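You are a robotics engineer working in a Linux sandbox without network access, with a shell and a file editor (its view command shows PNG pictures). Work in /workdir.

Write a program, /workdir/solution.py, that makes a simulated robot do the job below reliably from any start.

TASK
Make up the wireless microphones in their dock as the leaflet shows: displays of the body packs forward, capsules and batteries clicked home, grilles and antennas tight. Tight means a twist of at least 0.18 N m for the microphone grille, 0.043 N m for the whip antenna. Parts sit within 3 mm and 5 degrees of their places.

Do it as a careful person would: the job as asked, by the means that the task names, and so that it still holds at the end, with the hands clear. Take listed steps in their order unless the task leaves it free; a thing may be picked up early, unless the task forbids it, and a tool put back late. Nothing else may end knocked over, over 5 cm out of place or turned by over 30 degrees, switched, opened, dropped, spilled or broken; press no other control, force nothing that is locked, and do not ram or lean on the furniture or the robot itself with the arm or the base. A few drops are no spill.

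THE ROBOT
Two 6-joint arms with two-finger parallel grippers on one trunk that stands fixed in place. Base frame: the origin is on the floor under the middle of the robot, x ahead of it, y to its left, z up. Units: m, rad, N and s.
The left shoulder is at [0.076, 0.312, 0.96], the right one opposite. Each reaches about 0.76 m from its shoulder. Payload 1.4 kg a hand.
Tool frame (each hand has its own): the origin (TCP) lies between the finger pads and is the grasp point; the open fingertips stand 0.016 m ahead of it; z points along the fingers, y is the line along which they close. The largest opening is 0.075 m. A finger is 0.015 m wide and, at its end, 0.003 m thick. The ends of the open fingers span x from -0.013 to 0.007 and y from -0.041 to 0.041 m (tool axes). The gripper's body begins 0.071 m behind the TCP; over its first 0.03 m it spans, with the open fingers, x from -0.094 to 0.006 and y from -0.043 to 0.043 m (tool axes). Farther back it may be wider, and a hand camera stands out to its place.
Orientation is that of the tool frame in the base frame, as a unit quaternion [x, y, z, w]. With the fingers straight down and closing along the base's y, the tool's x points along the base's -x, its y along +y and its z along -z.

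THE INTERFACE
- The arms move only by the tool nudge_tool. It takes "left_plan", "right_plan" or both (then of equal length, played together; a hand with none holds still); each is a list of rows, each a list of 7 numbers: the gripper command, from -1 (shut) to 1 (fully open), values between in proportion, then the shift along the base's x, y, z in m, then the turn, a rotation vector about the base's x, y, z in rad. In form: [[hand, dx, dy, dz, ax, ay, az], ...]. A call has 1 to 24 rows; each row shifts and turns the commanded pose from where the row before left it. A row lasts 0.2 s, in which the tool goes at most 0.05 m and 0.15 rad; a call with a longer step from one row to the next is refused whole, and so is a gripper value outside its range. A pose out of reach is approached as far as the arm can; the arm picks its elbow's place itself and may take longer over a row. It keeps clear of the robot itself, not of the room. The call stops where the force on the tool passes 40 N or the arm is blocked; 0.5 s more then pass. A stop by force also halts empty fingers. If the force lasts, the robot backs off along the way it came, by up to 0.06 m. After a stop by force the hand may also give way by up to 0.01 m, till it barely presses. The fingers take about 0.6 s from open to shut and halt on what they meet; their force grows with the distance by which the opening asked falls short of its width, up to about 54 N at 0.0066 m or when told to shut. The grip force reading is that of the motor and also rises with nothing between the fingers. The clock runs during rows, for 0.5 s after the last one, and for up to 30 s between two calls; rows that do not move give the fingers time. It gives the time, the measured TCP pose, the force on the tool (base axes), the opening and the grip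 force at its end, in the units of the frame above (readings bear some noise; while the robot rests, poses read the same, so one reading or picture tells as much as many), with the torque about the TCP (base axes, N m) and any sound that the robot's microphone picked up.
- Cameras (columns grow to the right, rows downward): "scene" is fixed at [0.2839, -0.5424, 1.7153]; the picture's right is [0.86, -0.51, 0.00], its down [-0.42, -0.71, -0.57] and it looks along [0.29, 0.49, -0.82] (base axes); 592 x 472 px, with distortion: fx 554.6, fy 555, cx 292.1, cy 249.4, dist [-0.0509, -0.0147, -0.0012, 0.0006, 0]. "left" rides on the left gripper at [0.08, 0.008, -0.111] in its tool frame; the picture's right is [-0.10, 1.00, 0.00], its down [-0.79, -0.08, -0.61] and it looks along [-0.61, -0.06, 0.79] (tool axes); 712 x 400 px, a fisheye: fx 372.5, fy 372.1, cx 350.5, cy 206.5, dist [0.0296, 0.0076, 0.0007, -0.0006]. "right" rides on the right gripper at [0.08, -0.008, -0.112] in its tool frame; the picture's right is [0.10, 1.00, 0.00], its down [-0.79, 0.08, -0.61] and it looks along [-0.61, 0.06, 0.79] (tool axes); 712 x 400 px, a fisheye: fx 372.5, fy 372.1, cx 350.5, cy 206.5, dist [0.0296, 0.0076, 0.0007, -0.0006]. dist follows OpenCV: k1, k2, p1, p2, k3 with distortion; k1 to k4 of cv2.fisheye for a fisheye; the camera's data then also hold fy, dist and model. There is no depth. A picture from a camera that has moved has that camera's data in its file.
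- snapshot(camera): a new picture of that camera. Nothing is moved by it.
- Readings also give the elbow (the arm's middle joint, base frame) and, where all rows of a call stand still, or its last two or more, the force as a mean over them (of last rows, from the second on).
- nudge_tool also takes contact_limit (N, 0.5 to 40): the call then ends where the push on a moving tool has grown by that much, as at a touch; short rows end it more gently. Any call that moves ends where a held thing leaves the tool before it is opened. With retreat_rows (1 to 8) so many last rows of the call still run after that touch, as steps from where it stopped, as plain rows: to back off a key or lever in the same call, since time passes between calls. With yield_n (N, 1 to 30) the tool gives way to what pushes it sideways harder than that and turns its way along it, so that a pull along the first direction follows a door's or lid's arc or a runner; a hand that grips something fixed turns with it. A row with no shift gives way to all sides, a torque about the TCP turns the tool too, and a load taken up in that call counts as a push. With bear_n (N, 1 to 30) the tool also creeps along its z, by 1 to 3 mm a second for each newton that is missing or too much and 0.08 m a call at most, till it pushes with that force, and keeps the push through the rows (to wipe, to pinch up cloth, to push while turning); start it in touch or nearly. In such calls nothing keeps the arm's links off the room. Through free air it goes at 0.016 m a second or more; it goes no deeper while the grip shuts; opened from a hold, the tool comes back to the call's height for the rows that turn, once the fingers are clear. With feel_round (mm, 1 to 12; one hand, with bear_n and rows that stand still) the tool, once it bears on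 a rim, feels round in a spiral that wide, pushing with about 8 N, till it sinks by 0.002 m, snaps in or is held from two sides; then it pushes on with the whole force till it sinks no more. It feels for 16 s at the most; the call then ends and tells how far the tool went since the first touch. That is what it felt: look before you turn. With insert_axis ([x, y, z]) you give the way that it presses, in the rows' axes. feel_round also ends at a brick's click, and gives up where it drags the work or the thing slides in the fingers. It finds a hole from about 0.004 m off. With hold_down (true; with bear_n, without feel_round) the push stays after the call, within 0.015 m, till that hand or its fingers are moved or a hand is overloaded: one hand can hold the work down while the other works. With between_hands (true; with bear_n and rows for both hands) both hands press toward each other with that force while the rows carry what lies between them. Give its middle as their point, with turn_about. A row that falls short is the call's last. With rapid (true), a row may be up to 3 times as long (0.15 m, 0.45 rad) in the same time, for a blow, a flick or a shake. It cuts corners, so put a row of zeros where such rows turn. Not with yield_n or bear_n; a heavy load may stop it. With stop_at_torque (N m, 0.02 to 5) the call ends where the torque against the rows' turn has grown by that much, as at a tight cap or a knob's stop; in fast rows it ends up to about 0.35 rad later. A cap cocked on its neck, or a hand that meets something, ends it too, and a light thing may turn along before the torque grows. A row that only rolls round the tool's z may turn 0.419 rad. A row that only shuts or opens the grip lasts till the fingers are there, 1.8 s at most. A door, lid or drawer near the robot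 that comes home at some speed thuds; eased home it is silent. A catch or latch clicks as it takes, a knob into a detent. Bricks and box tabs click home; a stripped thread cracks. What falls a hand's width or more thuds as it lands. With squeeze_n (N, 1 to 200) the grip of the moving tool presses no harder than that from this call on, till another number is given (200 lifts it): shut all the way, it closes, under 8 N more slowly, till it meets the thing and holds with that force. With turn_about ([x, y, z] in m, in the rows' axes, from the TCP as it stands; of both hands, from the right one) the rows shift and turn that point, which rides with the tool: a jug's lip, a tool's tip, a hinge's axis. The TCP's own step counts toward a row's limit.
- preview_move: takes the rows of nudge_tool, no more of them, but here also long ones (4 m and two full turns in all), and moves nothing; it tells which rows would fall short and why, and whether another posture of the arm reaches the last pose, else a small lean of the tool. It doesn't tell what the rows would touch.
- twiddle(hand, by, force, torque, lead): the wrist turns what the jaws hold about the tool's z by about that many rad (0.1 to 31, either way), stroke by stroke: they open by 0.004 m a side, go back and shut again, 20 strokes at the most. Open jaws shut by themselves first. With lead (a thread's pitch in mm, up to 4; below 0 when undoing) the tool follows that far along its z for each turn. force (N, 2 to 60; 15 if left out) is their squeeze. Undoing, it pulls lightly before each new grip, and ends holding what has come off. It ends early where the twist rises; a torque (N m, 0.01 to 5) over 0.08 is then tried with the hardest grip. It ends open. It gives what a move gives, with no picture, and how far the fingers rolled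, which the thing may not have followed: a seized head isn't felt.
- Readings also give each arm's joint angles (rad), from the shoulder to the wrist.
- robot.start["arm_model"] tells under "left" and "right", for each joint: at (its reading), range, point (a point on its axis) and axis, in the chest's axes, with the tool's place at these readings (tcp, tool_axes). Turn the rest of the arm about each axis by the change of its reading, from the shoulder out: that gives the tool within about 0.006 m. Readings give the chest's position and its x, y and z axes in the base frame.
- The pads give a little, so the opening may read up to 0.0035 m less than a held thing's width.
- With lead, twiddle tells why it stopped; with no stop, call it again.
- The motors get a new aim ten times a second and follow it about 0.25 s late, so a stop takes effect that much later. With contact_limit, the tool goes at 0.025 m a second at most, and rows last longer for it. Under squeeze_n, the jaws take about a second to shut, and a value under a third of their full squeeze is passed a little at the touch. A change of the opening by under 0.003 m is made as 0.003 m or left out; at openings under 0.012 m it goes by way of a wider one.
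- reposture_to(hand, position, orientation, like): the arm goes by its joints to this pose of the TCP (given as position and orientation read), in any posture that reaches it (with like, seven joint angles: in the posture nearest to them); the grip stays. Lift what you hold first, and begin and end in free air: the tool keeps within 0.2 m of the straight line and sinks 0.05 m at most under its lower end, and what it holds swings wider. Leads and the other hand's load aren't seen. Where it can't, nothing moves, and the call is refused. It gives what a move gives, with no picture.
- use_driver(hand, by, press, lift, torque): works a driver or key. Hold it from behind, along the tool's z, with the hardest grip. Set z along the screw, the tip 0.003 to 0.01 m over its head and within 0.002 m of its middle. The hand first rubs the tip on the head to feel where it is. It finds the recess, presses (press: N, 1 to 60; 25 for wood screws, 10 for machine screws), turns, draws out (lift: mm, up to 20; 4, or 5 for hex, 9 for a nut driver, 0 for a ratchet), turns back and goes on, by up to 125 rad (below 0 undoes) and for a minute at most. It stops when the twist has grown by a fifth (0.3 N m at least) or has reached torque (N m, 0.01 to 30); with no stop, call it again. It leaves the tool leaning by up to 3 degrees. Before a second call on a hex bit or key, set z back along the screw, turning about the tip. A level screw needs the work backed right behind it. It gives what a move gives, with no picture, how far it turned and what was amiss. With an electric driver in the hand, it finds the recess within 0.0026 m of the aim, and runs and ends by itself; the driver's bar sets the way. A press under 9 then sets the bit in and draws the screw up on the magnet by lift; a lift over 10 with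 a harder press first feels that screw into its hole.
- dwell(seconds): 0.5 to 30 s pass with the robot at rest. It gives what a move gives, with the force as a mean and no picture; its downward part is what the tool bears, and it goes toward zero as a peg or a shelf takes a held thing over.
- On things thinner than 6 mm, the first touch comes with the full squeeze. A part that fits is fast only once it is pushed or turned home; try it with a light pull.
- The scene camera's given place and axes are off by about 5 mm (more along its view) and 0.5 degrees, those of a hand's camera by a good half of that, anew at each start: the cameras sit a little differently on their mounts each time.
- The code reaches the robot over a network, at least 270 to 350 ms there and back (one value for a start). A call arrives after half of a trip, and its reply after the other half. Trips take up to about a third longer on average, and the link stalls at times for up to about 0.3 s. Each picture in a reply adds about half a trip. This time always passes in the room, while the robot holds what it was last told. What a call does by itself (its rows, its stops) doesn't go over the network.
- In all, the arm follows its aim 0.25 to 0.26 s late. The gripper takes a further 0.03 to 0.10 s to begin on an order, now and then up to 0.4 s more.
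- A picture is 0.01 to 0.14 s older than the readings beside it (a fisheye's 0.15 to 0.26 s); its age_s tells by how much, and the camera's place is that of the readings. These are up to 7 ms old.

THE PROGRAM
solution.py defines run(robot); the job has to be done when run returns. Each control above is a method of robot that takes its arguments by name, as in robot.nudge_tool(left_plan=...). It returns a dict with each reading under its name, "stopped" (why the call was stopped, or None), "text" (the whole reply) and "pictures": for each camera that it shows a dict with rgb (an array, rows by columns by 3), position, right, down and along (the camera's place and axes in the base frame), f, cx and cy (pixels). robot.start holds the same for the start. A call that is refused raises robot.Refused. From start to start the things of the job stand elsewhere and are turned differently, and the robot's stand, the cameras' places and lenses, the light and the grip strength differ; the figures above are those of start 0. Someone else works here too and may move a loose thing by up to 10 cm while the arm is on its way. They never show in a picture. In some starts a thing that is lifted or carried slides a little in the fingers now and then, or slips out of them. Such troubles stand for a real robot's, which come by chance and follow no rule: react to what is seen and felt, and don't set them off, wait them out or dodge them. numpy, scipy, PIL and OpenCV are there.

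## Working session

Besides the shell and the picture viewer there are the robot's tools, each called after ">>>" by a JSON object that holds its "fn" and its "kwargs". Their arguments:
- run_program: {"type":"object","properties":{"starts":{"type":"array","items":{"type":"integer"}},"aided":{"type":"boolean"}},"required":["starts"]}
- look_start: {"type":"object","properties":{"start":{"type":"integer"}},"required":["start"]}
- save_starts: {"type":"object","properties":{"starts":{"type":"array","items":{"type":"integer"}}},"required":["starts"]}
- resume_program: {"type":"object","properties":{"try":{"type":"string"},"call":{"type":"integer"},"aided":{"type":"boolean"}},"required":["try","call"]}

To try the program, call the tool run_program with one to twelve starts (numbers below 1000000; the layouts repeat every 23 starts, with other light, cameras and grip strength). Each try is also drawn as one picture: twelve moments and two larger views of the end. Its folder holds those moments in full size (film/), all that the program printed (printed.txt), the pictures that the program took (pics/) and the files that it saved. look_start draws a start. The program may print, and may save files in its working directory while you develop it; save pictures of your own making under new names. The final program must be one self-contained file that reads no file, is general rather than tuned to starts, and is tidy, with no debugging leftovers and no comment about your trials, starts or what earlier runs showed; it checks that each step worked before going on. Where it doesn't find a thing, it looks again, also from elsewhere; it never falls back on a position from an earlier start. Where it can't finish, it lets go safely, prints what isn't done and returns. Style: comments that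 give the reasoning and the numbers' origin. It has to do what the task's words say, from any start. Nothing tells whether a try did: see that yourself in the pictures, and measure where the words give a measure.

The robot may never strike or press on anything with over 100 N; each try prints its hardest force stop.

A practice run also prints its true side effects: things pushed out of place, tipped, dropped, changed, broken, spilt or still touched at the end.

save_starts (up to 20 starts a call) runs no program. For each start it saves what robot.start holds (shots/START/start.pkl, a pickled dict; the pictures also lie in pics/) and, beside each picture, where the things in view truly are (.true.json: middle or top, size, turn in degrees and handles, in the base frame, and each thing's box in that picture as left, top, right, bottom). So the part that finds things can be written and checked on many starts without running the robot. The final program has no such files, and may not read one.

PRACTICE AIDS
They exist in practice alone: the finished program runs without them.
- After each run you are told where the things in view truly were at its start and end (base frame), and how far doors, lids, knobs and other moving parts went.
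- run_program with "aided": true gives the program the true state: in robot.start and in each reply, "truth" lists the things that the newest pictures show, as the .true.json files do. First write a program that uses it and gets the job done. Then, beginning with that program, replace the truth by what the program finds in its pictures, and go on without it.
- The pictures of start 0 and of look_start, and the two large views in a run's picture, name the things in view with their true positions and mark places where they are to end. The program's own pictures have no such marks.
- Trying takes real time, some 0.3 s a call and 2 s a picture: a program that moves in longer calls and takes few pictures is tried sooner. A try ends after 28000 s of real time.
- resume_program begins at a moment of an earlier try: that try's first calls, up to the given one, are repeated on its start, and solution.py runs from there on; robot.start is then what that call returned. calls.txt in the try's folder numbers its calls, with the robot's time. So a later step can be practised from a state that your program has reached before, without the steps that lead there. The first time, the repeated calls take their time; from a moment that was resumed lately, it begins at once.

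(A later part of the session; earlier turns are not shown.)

View /workdir/view/a.png

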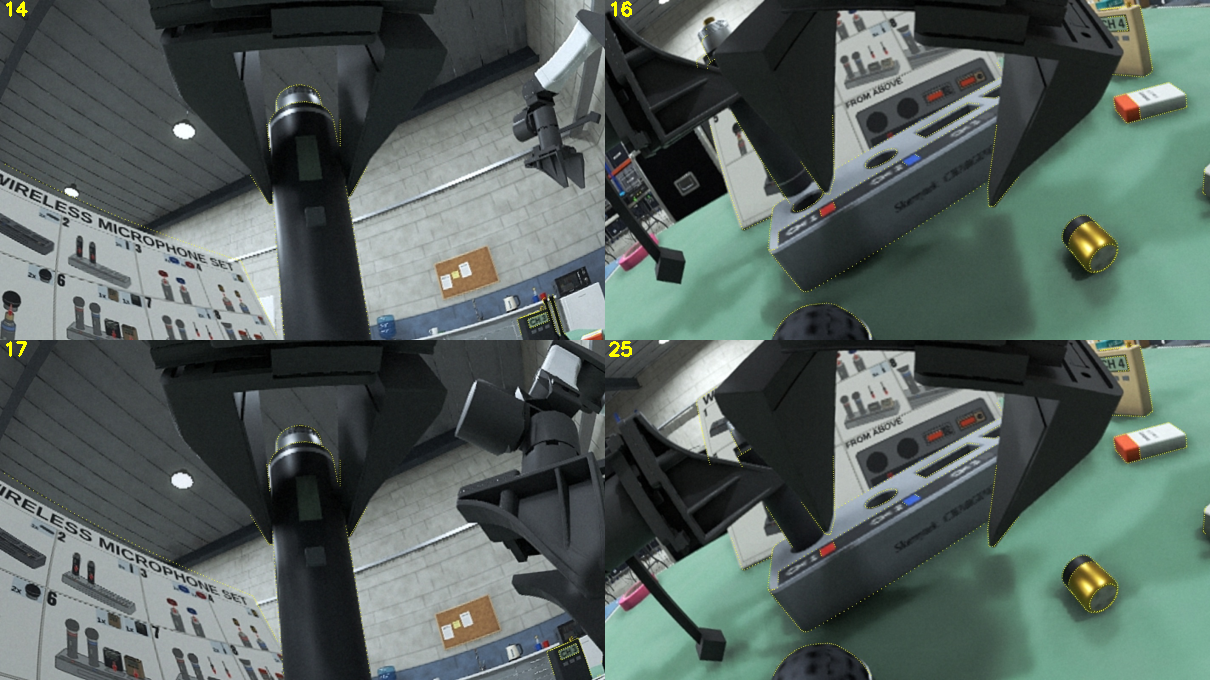

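```bash
cd /workdir; awk '/== CH2 blue/{f=1} f' runs/043_start75/dbg.txt | head -44 | cut -c1-150 | grep -v "look .*s  $"; echo; awk '/== CH2 blue ring  t=722/{f=1} f' runs/043_start75/dbg.txt | grep "set in\|lowered\|seen\|legs"| head -8 | cut -c1-150;  echo; awk '/== CH2 capsule  t=3060/{f=1} f' runs/043_start75/dbg.txt | head -32 | cut -c1-150 | grep -v "look .*s  $"; grep -n "result" runs/043_start75/dbg.txt | head -4 | cut -c1-200
```

```text
== CH2 blue ring  t=251
  legs [('right', 50, 2, 1.2, 1.2)]
   look 44 [138] right 0.4s poor:dock 47/0.48 
   look 45 [140] right 0.5s poor:handle 111/0.11 
   look 46 [143] left 1.6s poor:handle 59/0.55, handle 20/0.16, blue ring 23/0.54 ~dock
   look 48 [150] right 0.5s poor:handle 107/0.32 
   [154] right hand out of reach, approached as far as the arm can: row 2 (row 2: the arm would meet the other arm; short by 0.003 m and 0.0 rad)
   [155] right hand out of reach, approached as far as the arm can: row 2 (row 2: the arm would meet the other arm; short by 0.007 m and 0.017 rad)
   [156] right hand out of reach, approached as far as the arm can: row 2 (row 2: the arm would meet the other arm; short by 0.008 m and 0.017 rad)
   [157] right hand out of reach, approached as far as the arm can: row 2 (row 2: the arm would meet the other arm; short by 0.007 m and 0.017 rad)
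   [158] right hand out of reach, approached as far as the arm can: row 2 (row 2: the arm would meet the other arm; short by 0.007 m and 0.017 rad)
   [159] right hand out of reach, approached as far as the arm can: row 2 (row 2: the arm would meet the other arm; short by 0.006 m and 0.017 rad)
   [160] right hand out of reach, approached as far as the arm can: row 2 (row 2: the arm would meet the other arm; short by 0.006 m and 0.017 rad)
   look 50 [162] right 0.5s poor:leaflet 48/0.60, handle 9/0.26, handle 101/0.26, red ring 9/0.00 
   [163] right hand out of reach, approached as far as the arm can: row 2 (row 2: the arm would meet the other arm; short by 0.012 m and 0.017 rad)
   [164] right hand out of reach, approached as far as the arm can: row 2 (row 2: the arm would meet the other arm; short by 0.011 m and 0.017 rad)
   [165] right hand out of reach, approached as far as the arm can: row 2 (row 2: the arm would meet the other arm; short by 0.011 m and 0.017 rad)
   [166] right hand out of reach, approached as far as the arm can: row 2 (row 2: the arm would meet the other arm; short by 0.011 m and 0.017 rad)
   [167] right hand out of reach, approached as far as the arm can: row 2 (row 2: the arm would meet the other arm; short by 0.011 m and 0.017 rad)
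   [168] right hand out of reach, approached as far as the arm can: row 2 (row 2: the arm would meet the other arm; short by 0.011 m and 0.017 rad)
   [169] right hand out of reach, approached as far as the arm can: row 2 (row 2: the arm would meet the other arm; short by 0.01 m and 0.017 rad)
   [170] right hand out of reach, approached as far as the arm can: row 2 (row 2: the arm would meet the other arm; short by 0.01 m and 0.017 rad)
   [171] right hand out of reach, approached as far as the arm can: row 2 (row 2: the arm would meet the other arm; short by 0.01 m and 0.017 rad)
   [172] right hand out of reach, approached as far as the arm can: row 2 (row 2: the arm would meet the other arm; short by 0.01 m and 0.017 rad)
   look 52 [174] right 0.5s poor:handle 9/0.45, handle 101/0.21, red ring 10/0.00 
   [175] right hand out of reach, approached as far as the arm can: row 2 (row 2: the arm would meet the other arm; short by 0.011 m and 0.017 rad)
   [176] right hand out of reach, approached as far as the arm can: row 2 (row 2: the arm would meet the other arm; short by 0.01 m and 0.017 rad)
   [177] right hand out of reach, approached as far as the arm can: row 2 (row 2: the arm would meet the other arm; short by 0.01 m and 0.017 rad)
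   [178] right hand out of reach, approached as far as the arm can: row 2 (row 2: the arm would meet the other arm; short by 0.01 m and 0.017 rad)
   [179] right hand out of reach, approached as far as the arm can: row 2 (row 2: the arm would meet the other arm; short by 0.01 m and 0.017 rad)
   [180] right hand out of reach, approached as far as the arm can: row 2 (row 2: the arm would meet the other arm; short by 0.01 m and 0.017 rad)
   [181] right hand out of reach, approached as far as the arm can: row 2 (row 2: the arm would meet the other arm; short by 0.01 m and 0.017 rad)
   [182] right hand out of reach, approached as far as the arm can: row 2 (row 2: the arm would meet the other arm; short by 0.01 m and 0.017 rad)
   [183] right hand out of reach, approached as far as the arm can: row 2 (row 2: the arm would meet the other arm; short by 0.01 m and 0.017 rad)
   [184] right hand out of reach, approached as far as the arm can: row 2 (row 2: the arm would meet the other arm; short by 0.01 m and 0.017 rad)
   hop [0. 0.] lined up [ 7.4 -7.6  9.8  5.1 21.4 51.2] blue r(585 70 922 y-24 t4)
   [185] right hand out of reach, approached as far as the arm can: row 1 (row 1: the arm would meet the other arm; short by 0.016 m and 0.035 rad)
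   [186] right hand out of reach, approached as far as the arm can: row 2 (row 2: the arm would meet the other arm; short by 0.013 m and 0.017 rad)
   [187] right hand out of reach, approached as far as the arm can: row 2 (row 2: the arm would meet the other arm; short by 0.012 m and 0.017 rad)

   set in [  1.    0.4  -8.5 -43.7   5.5   2.8] blue r(577 75 906 y-24 t2)
   lowered 0 [  4.4   4.2  12.3  28.7 -31.8  -3. ] blue r(581 78 907 y-25 t4)
   set in [-0.4  0.6 -5.8 16.3 21.2 11.7] blue r(577 77 907 y-25 t1)
   lowered 0 [  5.5   2.8  13.   22.7 -30.    0.7] blue r(583 79 907 y-26 t2)
   set in [ -0.6  -0.8  -7.7 -43.5   6.3   4.8] blue r(577 77 906 y-26 t3)
   lowered 0 [  4.9   4.3  12.7  22.5 -28.7  -2.8] blue r(582 81 907 y-27 t2)
   set in [  2.4   3.    2.2 -36.7  45.5  12.6] blue r(580 80 914 y-27 t1)
   set in [  1.3  -0.1  -5.5 -73.2  70.1  42.4] blue r(576 74 907 y-28 t0)

== CH2 capsule  t=3060
  legs [('left', -60, 2, 0.8, 2.9)]
   look 643 [2091] left 0.5s poor:battery 9/0.53 
   look 644 [2094] left 0.5s poor:battery 8/0.56 
   look 645 [2100] left 0.5s poor:beige pack 44/0.60, battery 8/0.50 
   look 646 [2103] left 0.8s poor:handle 24/0.51, red ring 44/0.44 
   look 647 [2105] right 0.5s poor:handle 65/0.54 
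   look 648 [2109] right 0.6s poor:handle 65/0.56, red ring 15/0.51 
   look 649 [2110] left 0.9s poor:handle 23/0.38, red ring 54/0.56 
   hop [0. 0.] lined up [  0.4   0.    4.7  -5.9  -3.8 -11.2] capsul(578 74 925 y-141 t1)
   set in [  1.1   0.8   1.3  12.1 -19.8  -5.8] capsul(579 74 923 y-141 t3)
   look 650 [2118] left 0.8s poor:handle 51/0.57, handle 22/0.30, red ring 44/0.54 
   look 651 [2121] right 0.6s poor:handle 66/0.58, red ring 13/0.41 
   look 652 [2122] left 0.8s poor:handle 48/0.51, handle 19/0.47, red ring 50/0.53 
   look 653 [2126] right 0.6s poor:handle 70/0.54, red ring 11/0.43 
   look 654 [2127] left 0.7s poor:handle 24/0.30, red ring 52/0.55 
   hop [0. 0.] lined up [ 0.4 -0.   3.6 13.4  5.7 18.7] capsul(580 79 924 y-140 t0)
   set in [  2.8  -1.    1.5  22.  -15.8  22.5] capsul(582 78 923 y-140 t1)
   look 655 [2136] left 0.8s poor:handle 52/0.56, handle 23/0.33, red ring 25/0.44 
   look 656 [2139] right 0.6s poor:handle 67/0.54, red ring 14/0.36 
   look 657 [2140] left 0.7s poor:handle 68/0.44, handle 21/0.56 
   look 658 [2142] right 0.5s poor:handle 64/0.53, red ring 11/0.51 
   look 659 [2143] left 0.7s poor:handle 72/0.39, handle 26/0.36, red ring 50/0.46 
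   hop [1.1 0. ] lined up [  1.2   0.6   2.6 -14.2 -23.4 -19.1] capsul(583 77 923 y-142 t1)
   set in [  1.7   2.    1.2   7.1 -35.9 -10.5] capsul(584 79 923 y-141 t1)
   look 660 [2152] left 0.8s poor:handle 76/0.39, handle 36/0.36, red ring 22/0.55 
   look 662 [2157] left 0.8s poor:handle 19/0.41 
   look 664 [2169] left 0.7s poor:handle 19/0.47 
   hop [-0.5  1. ] lined up [-0.3  0.5  7.4  4.8  2.5 -1.4] capsul(580 75 928 y-141 t1)
   set in [  2.8   1.6   5.3  44.9 -26.8   9.5] capsul(583 76 929 y-140 t4)
32:   result [ 0.2 -0.   0.3] true handle c=[0.557, 0.148, 0.834] z=[0.752, 0.915] yaw -74.0 tilt 0; est-true [-6.7  2.8 -0.5]
50:   result [ 0.  -0.4  0.2] true handle c=[0.578, 0.076, 0.834] z=[0.752, 0.915] yaw -63.0 tilt 0; est-true [-6.6  1.7 -0.8]
68:   result [0.1 0.2 0. ] true red ring c=[0.579, 0.075, 0.893] z=[0.887, 0.899] yaw 146.0 tilt 0; est-true [-6.1  1.6  0.2]
1008:   result [0.1 0.3 0. ] true capsule c=[0.557, 0.148, 0.921] z=[0.908, 0.934] yaw -90.0 tilt 0; est-true [-3.7  2.1  1.2]
```

```bash
cd /workdir; sed -n 44,70p runs/043_start75/dbg.txt | cut -c1-150; grep -c "~dock" runs/043_*/dbg.txt;  python3 dev/ovs.py 043_start75 3 0.6 - 32 34 35 36 37 38
```

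```text
   set in [-0.   0.9 -4.2  9.   5.1 -2.5] handle(579 75 866 y-64 t1)
   lowered 0 [ 0.2  0.9 -0.7  0.9 -0.1 10.8] handle(579 76 834 y-63 t1)
   look 29 [85] right 0.5s  
   look 30 [86] left 0.6s  
   seen [ 0.9  1.1  0.1  4.2 -1.5  7.5] handle(579 76 834 y-63 t1) dock(583 30 765 y-74 t0)
   look 31 [89] left 0.5s  
   result [ 0.  -0.4  0.2] true handle c=[0.578, 0.076, 0.834] z=[0.752, 0.915] yaw -63.0 tilt 0; est-true [-6.6  1.7 -0.8]
CHECKPOINT 89
== CH1 red ring  t=187
  legs [('left', 30, 2, 1.0, 1.2)]
   look 32 [93] left 1.7s  ~dock
   look 33 [96] left 0.7s poor:handle 45/0.22 
   look 34 [100] left 0.6s poor:beige pack 18/0.51, handle 21/0.00 
   look 35 [102] left 0.6s poor:dock 288/0.44, handle 111/0.27, handle 112/0.23 
   look 36 [105] right 0.5s poor:dock 231/0.59, handle 72/0.12 ~dock
   look 37 [107] right 0.5s poor:dock 234/0.58, handle 70/0.13 
   look 38 [108] left 0.7s poor:dock 308/0.39, beige pack 17/0.18, handle 134/0.15 
   hop [0. 0.] lined up [  0.1  -0.1  -0.6  21.2   8.  -10.2] red ri(577 74 913 y145 t2)
   set in [-0.5  0.3 -4.2 23.4 13.3 -8.1] red ri(577 74 909 y145 t2)
   lowered 0 [ 0.8 -0.2  0.9  7.1 -6.2  2.3] red ri(578 74 894 y145 t3)
   look 39 [121] right 0.3s poor:handle 71/0.11 
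   look 40 [122] left 1.0s poor:dock 334/0.43, handle 107/0.15 
   seen [  0.6  -0.5   0.4   2.5 -22.8  -2.6] red ri(578 74 894 y145 t3) handle(578 75 834 y-63 t0)
   look 41 [125] left 0.6s poor:dock 262/0.47, beige pack 22/0.27, handle 117/0.18 
   result [0.1 0.2 0. ] true red ring c=[0.579, 0.075, 0.893] z=[0.887, 0.899] yaw 146.0 tilt 0; est-true [-6.1  1.6  0.2]
CHECKPOINT 125
== CH2 blue ring  t=251
runs/043_start70/dbg.txt:0
runs/043_start74/dbg.txt:0
runs/043_start75/dbg.txt:4
runs/043_start76/dbg.txt:17
runs/043_start78/dbg.txt:2
```

View /workdir/view/a.png

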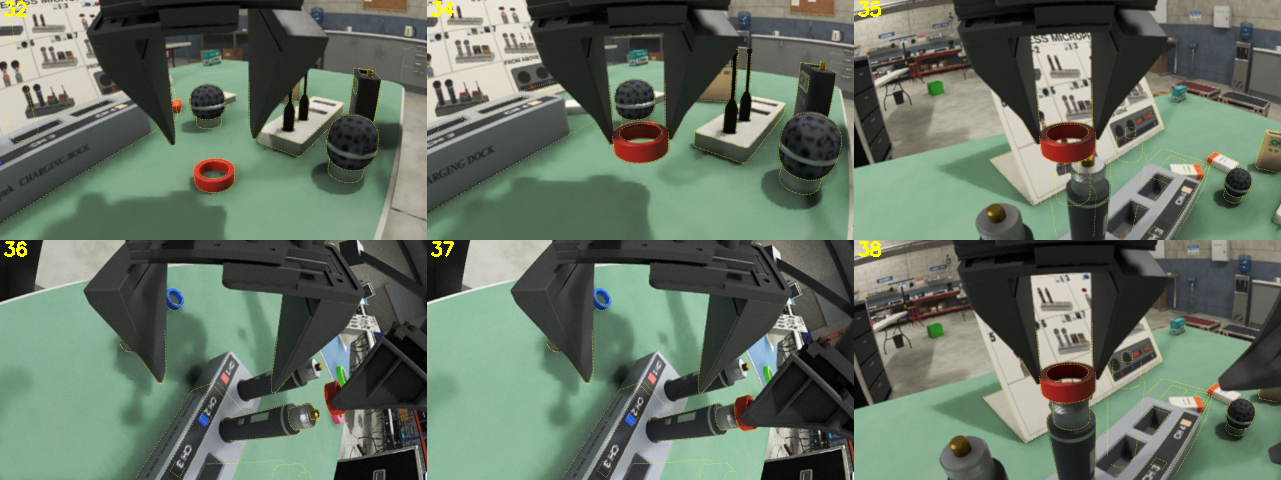

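```bash
cd /workdir; grep -n "~dock\|-dock" runs/043_start76/dbg.txt | head -5 | cut -c1-130; awk '/== CH1 grille  t=548/{f=1} f' runs/043_start76/dbg.txt | grep -v "look .*s  $" | awk '/stroke sq/{n++; if(n%4!=1) next} 1' | head -30 | cut -c1-170; python3 dev/t24.py 043_start76 438 466 | cut -c1-150
```

```text
5:   look 3 [7] left 1.0s  ~dock ~holder ~handle ~handle ~grille ~blue ring ~capsule ~capsule ~red ring
338:   look 170 [768] left 1.1s poor:handle 51/0.23, blue ring 37/0.19, capsule 67/0.33 ~dock
631:   look 324 [1236] right 0.9s poor:leaflet 65/0.59, handle 120/0.17, blue ring 27/0.42, capsule 36/0.54 ~dock
632:   look 325 [1238] left 0.8s  ~dock
634:   look 327 [1244] right 0.9s poor:handle 118/0.17, blue ring 31/0.39, capsule 36/0.41 ~dock
== CH1 grille  t=548
  legs [('right', 50, 0, 0.4, 1.0)]
   look 89 [308] right 1.8s  ~antenna
   look 95 [327] right 0.4s poor:handle 15/0.38 
   hop [0. 0.] lined up [  0.7   0.5   5.5 -13.6  -5.9  -9. ] grille(612 -161 969 y6 t1)
   set in [  1.3  -0.1  -3.1 -16.9   4.4 -10.1] grille(614 -161 961 y6 t1)
   lowered 0 [ 0.7 -0.3 -1.2 -2.5 -3.9 -2.4] grille(612 -162 930 y7 t0)
   seen [-0.5 -0.4 -0.8 -7.8 18.5 -4.8] grille(612 -162 930 y7 t0) handle(612 -162 834 y-102 t0)
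   strokes right tilt 55 cost 2.5 [305. 405. 355.]
   look 101 [354] right 0.6s poor:leaflet 55/0.46, black pack 53/0.37 ~grille
   look 102 [356] right 0.6s poor:grille 109/0.58, capsule 8/0.27, handle 11/0.44 
   stroke sq 10 twist 0.02 -0.00 miss [-0.8  2.5 -1.2] grille(611 -164 930 y-95 t1) handle(612 -163 834 y-126 t1)
   stroke sq 10 twist 0.04 0.04 miss [ 1.   1.3 -0.1] grille(611 -164 929 y-128 t1) handle(612 -163 834 y-178 t1)
   stroke sq 10 twist 0.07 0.03 miss [ 1.5  1.2 -0.2] grille(611 -164 928 y-163 t1) handle(612 -163 834 y104 t1)
   stroke sq 10 twist 0.06 0.02 miss [ 1.5 -0.1 -1.4] grille(613 -165 927 y170 t1) handle(613 -163 834 y39 t1)
   look 103 [424] right 0.5s poor:handle 40/0.24, grille 107/0.40, blue ring 49/0.31, capsule 66/0.48, red ring 40/0.12, handle 11/0.00 
   look 104 [426] right 0.6s poor:handle 28/0.54, capsule 64/0.39, handle 38/0.45 
   pair cost 8.8
   look 105 [430] right 0.6s poor:capsule 9/0.40 
   look 106 [435] right 0.7s poor:handle 17/0.59, capsule 9/0.35 
   strokes left tilt 65 cost 7.6 [280. 295. 295.]
   look 107 [444] left 0.5s poor:handle 13/0.27, blue ring 31/0.42 
   look 108 [446] left 0.5s poor:handle 23/0.42 
CH1 grille: a pose is out of reach of the left arm
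== CH1 grille  t=933
   pair cost inf
   [464] surprise [  3.6 -23.1   3.9 -40.8   5.1  -2.2] [ 6.3  4.2 19.7] q [ 21.3  74.3 187.3 -63.4   9.1  -3. ] F [-1.7 -0.7 -4. ]
CH1 grille: the right arm did not get where it was sent
   [467] surprise [-36.4  35.4  28.8 -24.7  21.9 -29.2] [ -0.5  -8.4 -14.8] q [-76.4 -23.6 167.1 132.5  -2.2   2.9] F [-1.   2.2 -6.8]
the right arm did not get where it was sent
438 r 1 g0.20 w43.8 p [ 622. -164.  813.] q [ -0. 105. 135. -10. 111. -58.] lead [  51. -148.  277. -217.  -41.   78.] F [ 4.  0. -2.]   
439 r 1 g0.20 w43.8 p [ 623. -164.  813.] q [ -0. 105. 135. -10. 111. -56.] lead [  52. -149.  278. -214.  -38.   77.] F [4. 0. 0.]   
440 r 1 g0.20 w43.8 p [ 622. -164.  811.] q [ -0. 105. 136. -12. 111. -56.] lead [  52. -147.  264. -197.  -28.   66.] F [ 5. -1. -2.]   
441 r 3 g-1.00 w31.3 p [ 622. -164.  811.] q [ -0. 105. 136. -12. 111. -56.] lead [  52. -148.  264. -196.  -31.   67.] F [ 1. -1.  1.]   
442 l 1 g0.57 w59.4 p [ 234.  480. 1057.] q [ 80. -19. 168. 130.  -0.  -0.] lead [ 3. -8.  9.  2. -2. -5.] F [1. 0. 0.]   
443 l 21 g0.57 w59.4 p [ 569. -114.  969.] q [-64.  77. 124.  -6. -18.   3.] lead [ -8.  26. -27.   4.   2.   6.] F [-0.  1.  0.]   
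444 look 107 left
445 l 8 g0.57 w59.4 p [ 594. -145.  951.] q [-66.  99.  92.   6. -16.   4.] lead [ -6.  18. -18.  10.  11.  -0.] F [-8.  7. -1.]   
446 look 108 left
447 l 5 g0.57 w59.4 p [ 607. -161.  943.] q [-67. 113.  66.  17. -13.   2.] lead [ -6.  15. -13.  10.  13.  -6.] F [-10.  10.  -2.]   
448 l 24 g0.57 w59.4 p [ 444.  432. 1084.] q [ 34.  10. 141.  94.  -4.   1.] lead [-6. -9. -2. 14.  8. -4.] F [-1. -1. -2.]   
449 l 8 g0.57 w59.4 p [ 232.  480. 1054.] q [ 81. -19. 169. 130.   0.  -0.] lead [ -5.   3. -12.  10.  10.  -4.] F [-1. -1. -0.]   
450 r 1 g0.09 w41.2 p [ 621. -163.  811.] q [ -0. 105. 136. -12. 111. -57.] lead [  51. -147.  263. -202.  -32.   75.] F [ 1. -0. -2.]   
451 r 24 g0.09 w41.2 p [ 323. -479. 1072.] q [-68.   4. 143. 129.  18. -13.] lead [ -23. -164.  113.   39.    6.  -21.] F [ 0. -0. -3.]   
452 r 8 g0.09 w41.2 p [ 233. -479. 1052.] q [-79. -20. 171. 128.  -1.  -1.] lead [ -48. -145.   68.   71.   11.  -44.] F [ 2. -2.  2.]   
453 r 1 g0.20 w45.2 p [ 233. -479. 1052.] q [-79. -20. 171. 128.  -1.  -0.] lead [ -46. -148.   71.   68.   10.  -45.] F [ 2. -1.  1.]   
454 r 24 g0.20 w45.2 p [ 569. -188.  843.] q [ 18.  63. 220. -95.  14.  -5.] lead [ 85. -75. 118. -55. -80.  19.] F [-4. -1.  4.]   
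455 r 1 g0.20 w45.2 p [ 569. -187.  813.] q [ 18.  71. 217. -95.  14.  -5.] lead [ 81. -69. 126. -65. -75.  23.] F [-3. -1. -1.]   
456 look 109 right
457 r 4 g0.20 w45.2 p [ 607. -172.  805.] q [ 20.  82. 198. -87.  11.  -4.] lead [ 82. -71. 143. -68. -82.  28.] F [-3. -2.  1.]   
458 r 1 g0.20 w45.2 p [ 603. -171.  802.] q [ 20.  82. 199. -87.  11.  -4.] lead [ 83. -97. 154. -76. -84.  30.] F [ 5.  1. -4.]   
459 r 1 g0.20 w45.2 p [ 604. -171.  806.] q [ 20.  81. 199. -88.  11.  -4.] lead [ 85. -95. 151. -78. -86.  28.] F [ 0.  0. -0.]   
460 r 1 g0.20 w45.2 p [ 603. -169.  805.] q [ 21.  81. 199. -87.  10.  -4.] lead [ 82. -93. 149. -70. -84.  28.] F [ 2.  0. -2.]   
461 look 110 right
462 r 2 g0.20 w45.2 p [ 626. -160.  801.] q [ 22.  88. 187. -84.  10.  -4.] lead [ 77. -71. 141. -60. -78.  29.] F [-4. -2.  2.]   
463 r 3 g-1.00 w31.9 p [ 626. -160.  800.] q [ 22.  88. 187. -83.  10.  -3.] lead [ 78. -71. 145. -77. -79.  25.] F [-3. -1.  1.]   
464 r 5 g-1.00 w31.9 p [ 620. -165.  837.] q [ 21.  74. 187. -63.   9.  -3.] lead [  72. -138.  138. -105.  -70.   23.] F [-2. -1. -4.]   
465 look 111 right
466 r 4 g-1.00 w31.9 p [ 619. -165.  882.] q [ 21.  62. 185. -48.   9.  -3.] lead [  74. -144.  131.  -99.  -71.   23.] F [-1. -0. -5.]   
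```

```bash
cd /workdir; export OPENBLAS_NUM_THREADS=1; sed -n 1,75p src/b_shapes.py | grep -v '^\s*$' | cut -c1-170 | head -80; sed -n 168,186p src/b_shapes.py
```

```text
# ----------------------------------------------------------------------------
# Shapes: convex solids, given in mm, that serve both to predict what a camera
# sees and to keep the hands clear of things
# ----------------------------------------------------------------------------
class Solid:
    """A convex solid. `trust` weighs its edges in a fit; a `flat` one is only a print on another.
    Only on large pale things do the `creases` between two faces show well enough to be used. The colour of
    a `vague` one can't be relied on: bright metal mirrors the table, and holes and thin rods show what is behind.
    """
    def __init__(self, corners, colour, rounding=(0, 0), trust=1.0, flat=False, creases=False, tapered=False, vague=False):
        corners = np.asarray(corners, float) * MM
        hull = ConvexHull(corners)
        face, planes = np.full(len(hull.equations), -1), []
        for i, plane in enumerate(hull.equations):
            if face[i] < 0:
                face[(hull.equations[:, :3] @ plane[:3] > 1 - 1e-7) & (face < 0)] = len(planes)
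                planes.append(plane)
        planes = np.array(planes)
        self.normals, self.offsets = planes[:, :3], -planes[:, 3]
        edges = np.array([(*np.delete(hull.simplices[i], k), face[i], face[j])
                          for i in range(len(face)) for k, j in enumerate(hull.neighbors[i])
                          if face[i] < face[j]])
        self.ends, self.faces = corners[edges[:, :2]], edges[:, 2:]
        self.sharp = np.prod(self.normals[self.faces], 1).sum(1) < 0.5
        self.corners, self.triangles = corners, corners[hull.simplices]
        self.centre = (corners.max(0) + corners.min(0)) / 2
        self.half = corners.max(0) - self.centre
        self.radius = np.linalg.norm(corners - self.centre, axis=1).max()
        self.rounding, self.tapered, self.vague = np.array(rounding) * MM, tapered, vague
        self.colour, self.trust, self.flat, self.creases = np.array(colour, float), trust, flat, creases
    def hits(self, origin, rays):
        """Which rays meet the solid, how far off, and on which face."""
        to_centre = self.centre - origin
        along = rays @ to_centre
        near = np.nonzero((to_centre @ to_centre - along ** 2 < self.radius ** 2) & (along > -self.radius))[0]
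        slope = rays[near] @ self.normals.T
        slope[np.abs(slope) < 1e-12] = 1e-12
        reach = (self.offsets - self.normals @ origin) / slope
        entry = np.where(slope < 0, reach, -np.inf)
        face = entry.argmax(1)
        first = entry[np.arange(len(near)), face]
        met = (first > 0) & (first < np.where(slope > 0, reach, np.inf).min(1))
        return near[met], first[met], face[met]
    def outline(self, eye):
        a, b = (self.normals @ eye > self.offsets)[self.faces].T
        return self.ends[(a != b) | (a & b & self.sharp & self.creases)]
    def distance(self, points):
        """Signed distance to the solid's bounding box, rounded in plan and all over; if `tapered`, to its faces too."""
        in_plan, all_over = self.rounding
        d = np.abs(points - self.centre) - self.half + all_over
        x, y = d[..., 0] + in_plan, d[..., 1] + in_plan
        r = np.hypot(np.maximum(x, 0), np.maximum(y, 0)) + np.minimum(np.maximum(x, y), 0) - in_plan
        z = d[..., 2]
        boxed = np.hypot(np.maximum(r, 0), np.maximum(z, 0)) + np.minimum(np.maximum(r, z), 0) - all_over
        return np.maximum(boxed, (points @ self.normals.T - self.offsets).max(-1)) if self.tapered else boxed
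def loop(half_x, half_y, corner, z, at=(0, 0), steps=6):
    a = (np.arange(4 * steps) + 0.5) * np.pi / (2 * steps)
    r = corner / np.sqrt(np.cos(np.pi / (4 * steps)))  # the polygon straddles the true arc
    return np.c_[at[0] + np.sign(np.cos(a)) * (half_x - corner) + r * np.cos(a),
                 at[1] + np.sign(np.sin(a)) * (half_y - corner) + r * np.sin(a), np.full(4 * steps, z)]
def lathe(profile, colour, at=(0, 0), **options):
    options.setdefault('rounding', (max(r for r, _ in profile), 0))
    return Solid(np.vstack([loop(r, r, r, z, at) for r, z in profile]), colour, **options)
BLACK_PACK, BEIGE_PACK = body_pack('black pack', (50, 56, 52)), body_pack('beige pack', (192, 174, 128))

# The gripper, in the tool frame. A finger's y counts from its pad.
HAND_COLOUR = (38, 38, 38)


def finger(sign):
    def section(z, back, inner, outer):
        return [(x, sign * y, z) for x in (6.5, back) for y in (inner, outer)]
    tip, kink = section(16.5, -3.5, 0, 2.5), section(-8, -22.5, 1, 8)
    root = section(-49, -54, 4.4, 25) + section(-60, -62, 4.8, 25)
    slide = brick((-94, 5), (0, sign * 25), (-72, -60), HAND_COLOUR, trust=0)
    return Shape('finger', [Solid(tip + kink, HAND_COLOUR), Solid(kink + root, HAND_COLOUR, trust=0), slide])


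FINGERS = [finger(-1), finger(1)]
PALM = Shape('palm', [brick((-94, 6), (-45, 45), (-101, -60), HAND_COLOUR, trust=0)])
FINGER_SKINS = [skin(f.solids, lambda p: 4 * MM + 0.14 * np.linalg.norm(p)) for f in FINGERS]
PALM_SKIN = skin(PALM.solids, lambda p: 18 * MM)
```

```bash
cd /workdir; export OPENBLAS_NUM_THREADS=1; cat > dev/t25.py <<'E'
# rectified views of the other hand: python3 dev/t25.py  -> picks looks by viewing direction in the other hand's tool frame
from offline import *
G=load(); globals().update(G); import builtins; print=builtins.print
from t24 import q_of
p='/tmp/handviews.pkl'
if not os.path.exists(p):
    out=[]
    for d in sorted(glob.glob('runs/043_*')):
        start,log=read_log(d); last=start
        for n,name,kw,r,look in log:
            if name!='snapshot': last=r; continue
            if kw['camera']=='scene' or look>420: continue
            o=pickle.load(open(f'{d}/ov/{look:03d}.pkl','rb')); H=o['bodies'][-3][1]; v=View(o['picture'],o['T'])
            pts=place(H,[(0,0,0),(.08,0,-.11),(-.09,0,-.07),(-.044,0,-.2)])
            if v.shows(v.project(pts),10).all():
                e=place(inverse(H),v.eye)-[-.03,0,-.11]; other='left' if o['side']=='right' else 'right'
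                out.append((f'{d}/ov/{look:03d}.pkl',e,other,q_of(last,other)))
    pickle.dump(out,open(p,'wb'))
out=pickle.load(open(p,'rb')); print(len(out))
def rect(item,S=420,span=.42):
    f,e,other,q=item; o=pickle.load(open(f,'rb')); H=o['bodies'][-3][1]; v=View(o['picture'],o['T']); c=place(H,(-.03,0,-.14))
    z=unit(c-v.eye); y=H[:3,2]-z*(H[:3,2]@z); y=unit(y); x=np.cross(y,z); D=np.linalg.norm(c-v.eye); F=S*D/span
    u=(np.arange(S)-S/2)/F; rays=z+u[None,:,None]*x+u[:,None,None]*y; m=v.project(v.eye+rays).astype(np.float32)
    im=cv2.remap((255*(v.rgb/255.)**.55).astype(np.uint8),m[...,0],m[...,1],cv2.INTER_CUBIC)
    def pr(P): P=np.atleast_2d(P)-v.eye; return np.c_[P@x,P@y]/(P@z)[:,None]*F+S/2,F/(P@z)
    fr=arm_frames(other,q); fr=[H@inverse(fr[-1])@t for t in fr]
    return im,pr,fr,o
if __name__=='__main__':
    ims=[]
    for want in eval(sys.argv[1]):
        item=min(out,key=lambda it:angle_between(it[1],np.array(want,float))+1.2*abs(np.linalg.norm(it[1])-.33)); im,pr,fr,o=rect(item); H=fr[-1]
        a=type('A',(),dict(frames=lambda s,q,r=False:fr,mount=shift(.08,0,-.112)@rot_y(-.66)))()
        C,R=Arm.balls(a,None); u,k=pr(C)
        for p,r in zip(u,k*R): cv2.circle(im,tuple(int(t) for t in p),int(abs(r)),(255,255,0),1)
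        for p in pr(place(H,PALM_SKIN))[0]: cv2.circle(im,tuple(int(t) for t in p),1,(0,255,255),-1)
        cv2.putText(im,'%s %s r%.1f s%.1f'%(item[0][14:16]+':'+item[0][-7:-4],(item[1]*100).round().astype(int),item[3][5],item[3][4]),(3,14),0,.5,(255,60,60),2); ims.append(im)
    cv2.imwrite('view/a.png',np.vstack([np.hstack(ims[i:i+3]) for i in range(0,len(ims),3)])[...,::-1])
E
python3 dev/t25.py "[(0,1,0),(0,-1,0),(1,0,0),(1,1,0),(1,-1,0),(-1,0,0.3)]"
```

```text
91
```

View /workdir/view/a.png

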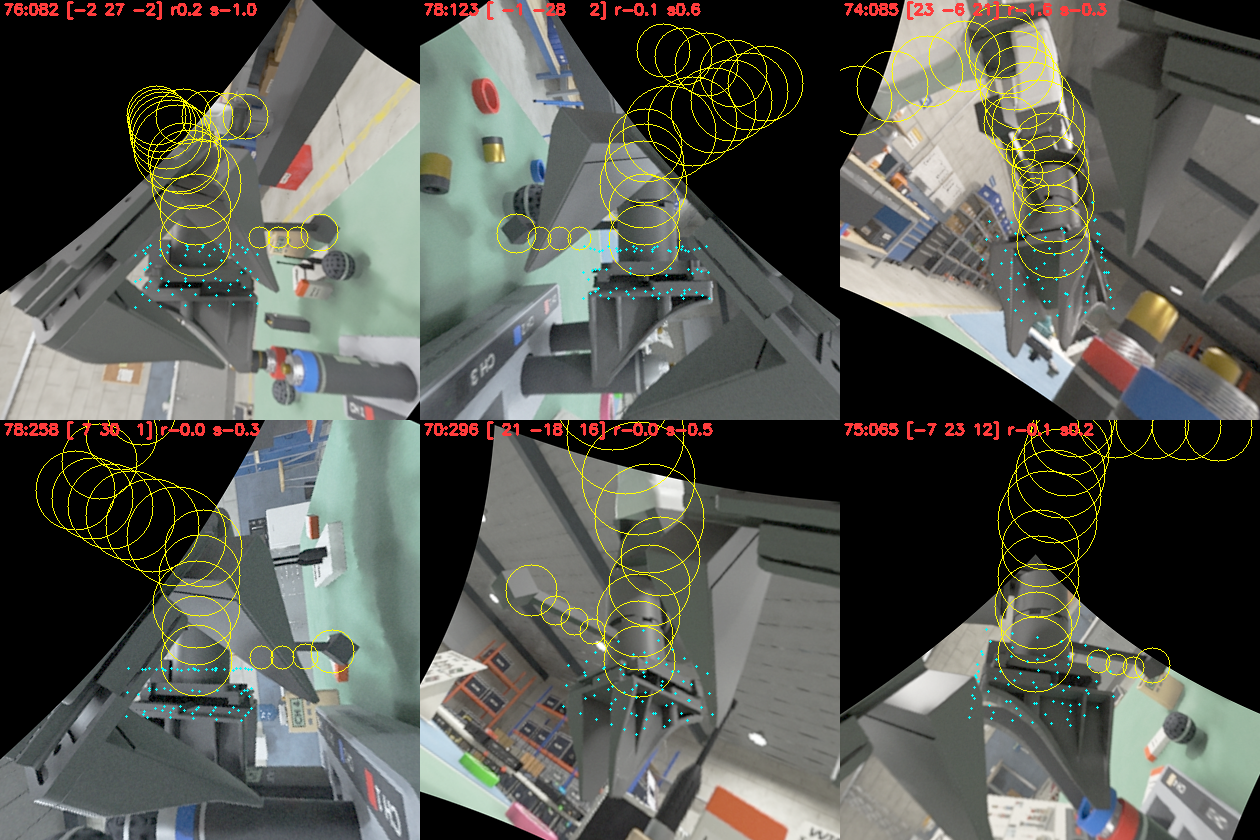

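```bash
cd /workdir; export OPENBLAS_NUM_THREADS=1; cat > dev/x15.py <<'E'
def run(robot):
    spy = Spy(robot); w = World(spy); L, R = w.arms; rng = np.random.default_rng(int(abs(robot.start['left_position'][0]) * 1e4))
    for a in w.arms: a.follow([a.home]); a.open_to(0.05)
    def rows_to(a, T, n):
        q = joints_for(a.side, T); Ts = [a.aim] + [tool_at(a.side, a.command + (q - a.command) * k / n) for k in range(1, n + 1)]
        return [[a.grip, *gap(b, c)] for c, b in zip(Ts, Ts[1:])]
    def sample(a, c):
        while True:
            p = c + rng.normal(size=3) * 0.06; h = np.arctan2(*(p - BASE[a.side])[1::-1]) + rng.uniform(-1, 1)
            T = shift(p) @ leaning(h, rng.uniform(0, 115) * DEG) @ rot_z(rng.uniform(-1.7, 1.7) * (rng.random() < .4))
            if joint_room(joints_for(a.side, T)) > .1: return T
            c = c + rng.normal(size=3) * .003
    def room(a, T, Tp):
        q = joints_for(a.side, T)
        return w.room(a, q, .05, partner=(joints_for(a.partner.side, Tp), .05)), joint_room(q)
    out, t0 = [], time.time()
    while time.time() - t0 < 780:
        a = w.arms[rng.integers(2)]; b = a.partner; trunk = rng.random() < .12
        c = np.array([rng.uniform(.35, .62), rng.uniform(-.2, .2), rng.uniform(.88, 1.05)])
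        if trunk: c = np.array([rng.uniform(.12, .25), rng.uniform(0, .5) * (1 if a is L else -1), rng.uniform(.8, 1.0)])
        Tb = b.aim if trunk else sample(b, c); T = sample(a, c); d = unit(rng.normal(size=3) + (np.array([1., 0, .5]) if trunk else unit(BASE[a.side] - c)))
        s = np.arange(0, .2, .01); r, j = room(a, shift(s[:, None] * d) @ T, Tb)
        clear = np.nonzero(r > .029)[0]
        if not len(clear) or r[0] > 0 or clear[0] + 2 >= len(s) or j[:clear[0] + 3].min() < .05: continue
        far = s[clear[0] + 2]; S = shift(far * d) @ T; n = 12; still = [[0.333] + [0.] * 6] * 4
        plans = {b.side + '_plan': rows_to(b, Tb, 4) + still + still[:1] * n, a.side + '_plan': still + rows_to(a, S, 4) + [[a.grip, *(-d * far / n), 0, 0, 0]] * n}
        try: text = robot.preview_move(**plans)['text']
        except robot.Refused as e: text = 'REFUSED %s' % e
        out.append((a.side, S, -d * far / n, Tb, trunk, text))
        if len(out) < 4: builtins.print(text[:500])
    pickle.dump(out, open('pv.pkl', 'wb')); builtins.print(len(out))
E
sed -i 's/time.time() - t0 < 780/time.time() - t0 < 25/' dev/x15.py; dev/build.sh dev/x15.py
```

```text
(no output)
```

>>> {"fn": "run_program", "kwargs": {"starts": [0]}}

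```text
start 0: the program ran to its end; ended at 40 s after 94 calls; force stops 0; side effects: none; picture: runs/044_start0/film.png
truly, at the start (base frame, m): charging dock middle [0.701, 0.007, 0.765], turned -65.0 degrees; microphone handle middle [0.58, 0.254, 0.758], turned -97.0 degrees; red channel ring middle [0.485, 0.149, 0.748], turned -174.0 degrees; microphone handle middle [0.582, 0.323, 0.758], turned -93.0 degrees; blue channel ring middle [0.449, 0.246, 0.748], turned 101.0 degrees; black body pack middle [0.752, -0.378, 0.786], turned 175.0 degrees; beige body pack middle [0.537, -0.067, 0.786], turned 158.0 degrees; microphone capsule middle [0.464, 0.332, 0.752], turned 98.0 degrees; microphone grille middle [0.476, 0.038, 0.77], turned 42.0 degrees; microphone capsule middle [0.56, 0.097, 0.752], turned 179.0 degrees; microphone grille middle [0.531, -0.157, 0.77], turned -52.0 degrees; whip antenna middle [0.541, -0.245, 0.788], turned -82.0 degrees; slim battery middle [0.45, -0.159, 0.749], turned 22.0 degrees; whip antenna middle [0.547, -0.285, 0.788], turned -82.0 degrees; slim battery middle [0.449, -0.261, 0.749], turned -128.0 degrees; parts holder middle [0.55, -0.307, 0.75], turned -82.0 degrees
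truly, at the end (base frame, m): charging dock middle [0.701, 0.007, 0.765], turned -65.0 degrees; microphone handle middle [0.58, 0.254, 0.758], turned -97.0 degrees; red channel ring middle [0.485, 0.149, 0.748], turned -174.0 degrees; microphone handle middle [0.582, 0.323, 0.758], turned -93.0 degrees; blue channel ring middle [0.449, 0.246, 0.748], turned 101.0 degrees; black body pack middle [0.752, -0.378, 0.786], turned 175.0 degrees; beige body pack middle [0.537, -0.067, 0.786], turned 158.0 degrees; microphone capsule middle [0.464, 0.332, 0.752], turned 98.0 degrees; microphone grille middle [0.476, 0.038, 0.77], turned 42.0 degrees; microphone capsule middle [0.56, 0.097, 0.752], turned 179.0 degrees; microphone grille middle [0.531, -0.157, 0.77], turned -52.0 degrees; whip antenna middle [0.541, -0.245, 0.788], turned -82.0 degrees; slim battery middle [0.45, -0.159, 0.749], turned 22.0 degrees; whip antenna middle [0.547, -0.285, 0.788], turned -82.0 degrees; slim battery middle [0.449, -0.261, 0.749], turned -128.0 degrees
right hand would fall short: row 16, 17, 18, 19, 20 (row 16: the arm would meet the other arm; short by 0.009 m and 0.0 rad; another posture of the arm reaches the last pose)
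left hand would fall short: row 17, 18, 19, 20 (row 17: the arm would meet the other arm; short by 0.007 m and 0.0 rad; another posture of the arm reaches the last pose)
every row is in reach
90
```

```bash
cd /workdir; sed -i 's/time.time() - t0 < 25/time.time() - t0 < 600/; s/len(out) < 4/0/' dev/x15.py; dev/build.sh dev/x15.py
```

```text
(no output)
```

>>> {"fn": "run_program", "kwargs": {"starts": [0,17], "aided": true}}

```text
start 0: the program ran to its end; ended at 770 s after 2116 calls; force stops 0; side effects: none; picture: runs/045_start0/film.png
truly, at the start (base frame, m): charging dock middle [0.701, 0.007, 0.765], turned -65.0 degrees; microphone handle middle [0.58, 0.254, 0.758], turned -97.0 degrees; red channel ring middle [0.485, 0.149, 0.748], turned -174.0 degrees; microphone handle middle [0.582, 0.323, 0.758], turned -93.0 degrees; blue channel ring middle [0.449, 0.246, 0.748], turned 101.0 degrees; black body pack middle [0.752, -0.378, 0.786], turned 175.0 degrees; beige body pack middle [0.537, -0.067, 0.786], turned 158.0 degrees; microphone capsule middle [0.464, 0.332, 0.752], turned 98.0 degrees; microphone grille middle [0.476, 0.038, 0.77], turned 42.0 degrees; microphone capsule middle [0.56, 0.097, 0.752], turned 179.0 degrees; microphone grille middle [0.531, -0.157, 0.77], turned -52.0 degrees; whip antenna middle [0.541, -0.245, 0.788], turned -82.0 degrees; slim battery middle [0.45, -0.159, 0.749], turned 22.0 degrees; whip antenna middle [0.547, -0.285, 0.788], turned -82.0 degrees; slim battery middle [0.449, -0.261, 0.749], turned -128.0 degrees; parts holder middle [0.55, -0.307, 0.75], turned -82.0 degrees
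truly, at the end (base frame, m): charging dock middle [0.701, 0.007, 0.765], turned -65.0 degrees; microphone handle middle [0.58, 0.254, 0.758], turned -97.0 degrees; red channel ring middle [0.485, 0.149, 0.748], turned -174.0 degrees; microphone handle middle [0.582, 0.323, 0.758], turned -93.0 degrees; blue channel ring middle [0.449, 0.246, 0.748], turned 101.0 degrees; black body pack middle [0.752, -0.378, 0.786], turned 175.0 degrees; beige body pack middle [0.537, -0.067, 0.786], turned 158.0 degrees; microphone capsule middle [0.464, 0.332, 0.752], turned 98.0 degrees; microphone grille middle [0.476, 0.038, 0.77], turned 42.0 degrees; microphone capsule middle [0.56, 0.097, 0.752], turned 179.0 degrees; microphone grille middle [0.531, -0.157, 0.77], turned -52.0 degrees; whip antenna middle [0.541, -0.245, 0.788], turned -82.0 degrees; slim battery middle [0.45, -0.159, 0.749], turned 22.0 degrees; whip antenna middle [0.547, -0.285, 0.788], turned -82.0 degrees; slim battery middle [0.449, -0.261, 0.749], turned -128.0 degrees
2112

start 17: the program ran to its end; ended at 785 s after 2052 calls; force stops 0; side effects: none; picture: runs/045_start17/film.png
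truly, at the start (base frame, m): charging dock middle [0.605, -0.018, 0.765], turned -88.0 degrees; microphone handle middle [0.477, 0.207, 0.758], turned -93.0 degrees; red channel ring middle [0.472, -0.031, 0.748], turned -81.0 degrees; microphone handle middle [0.658, 0.235, 0.758], turned -102.0 degrees; blue channel ring middle [0.409, 0.045, 0.748], turned 44.0 degrees; black body pack middle [0.696, -0.288, 0.786], turned -70.0 degrees; beige body pack middle [0.439, -0.49, 0.786], turned 59.0 degrees; microphone capsule middle [0.484, 0.026, 0.752], turned 101.0 degrees; microphone grille middle [0.455, -0.103, 0.77], turned -102.0 degrees; microphone capsule middle [0.458, 0.137, 0.752], turned 41.0 degrees; microphone grille middle [0.598, -0.286, 0.77], turned -166.0 degrees; whip antenna middle [0.489, -0.281, 0.788], turned -90.0 degrees; slim battery middle [0.422, -0.199, 0.749], turned -32.0 degrees; whip antenna middle [0.488, -0.321, 0.788], turned -90.0 degrees; slim battery middle [0.69, -0.389, 0.749], turned 143.0 degrees; parts holder middle [0.488, -0.343, 0.75], turned -90.0 degrees
truly, at the end (base frame, m): charging dock middle [0.605, -0.018, 0.765], turned -88.0 degrees; microphone handle middle [0.477, 0.207, 0.758], turned -93.0 degrees; red channel ring middle [0.472, -0.031, 0.748], turned -81.0 degrees; microphone handle middle [0.658, 0.235, 0.758], turned -102.0 degrees; blue channel ring middle [0.409, 0.045, 0.748], turned 44.0 degrees; black body pack middle [0.696, -0.288, 0.786], turned -70.0 degrees; beige body pack middle [0.439, -0.49, 0.786], turned 59.0 degrees; microphone capsule middle [0.484, 0.026, 0.752], turned 101.0 degrees; microphone grille middle [0.455, -0.103, 0.77], turned -102.0 degrees; microphone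 capsule middle [0.458, 0.137, 0.752], turned 41.0 degrees; microphone grille middle [0.598, -0.286, 0.77], turned -166.0 degrees; whip antenna middle [0.489, -0.281, 0.788], turned -90.0 degrees; slim battery middle [0.422, -0.199, 0.749], turned -32.0 degrees; whip antenna middle [0.488, -0.321, 0.788], turned -90.0 degrees; slim battery middle [0.69, -0.389, 0.749], turned 143.0 degrees; parts holder middle [0.488, -0.343, 0.75], turned -90.0 degrees
2048
```

```bash
cd /workdir; export OPENBLAS_NUM_THREADS=1
python3 - <<'E'
import pickle,glob,re,collections
D=[x for f in glob.glob('runs/04[45]_*/pv.pkl') for x in pickle.load(open(f,'rb'))]
c=collections.Counter()
for side,S,d,Tb,trunk,t in D:
    m=re.search(r'(\w+) hand would fall short.*?\(row (\d+): (.*?); short by ([\d.]+) m and ([\d.]+)',t)
    c[(trunk,)+((m[1]==side,int(m[2])>8,re.sub(r'\d','',m[3])[:40]) if m else (t[:20],))]+=1
for k,v in c.most_common(): print(v,k)
E
```

```text
2086 (False, 'every row is in reac')
1522 (False, True, True, 'the arm would meet the other arm')
293 (True, True, True, "the arm would meet the robot's body")
233 (True, 'every row is in reac')
85 (False, True, False, 'the arm would meet the other arm')
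22 (True, True, False, "the arm would meet the robot's body")
5 (False, True, False, "the arm would meet the robot's body")
2 (False, False, False, "the arm would meet the robot's body")
2 (False, True, True, "the arm would meet the robot's body")
```

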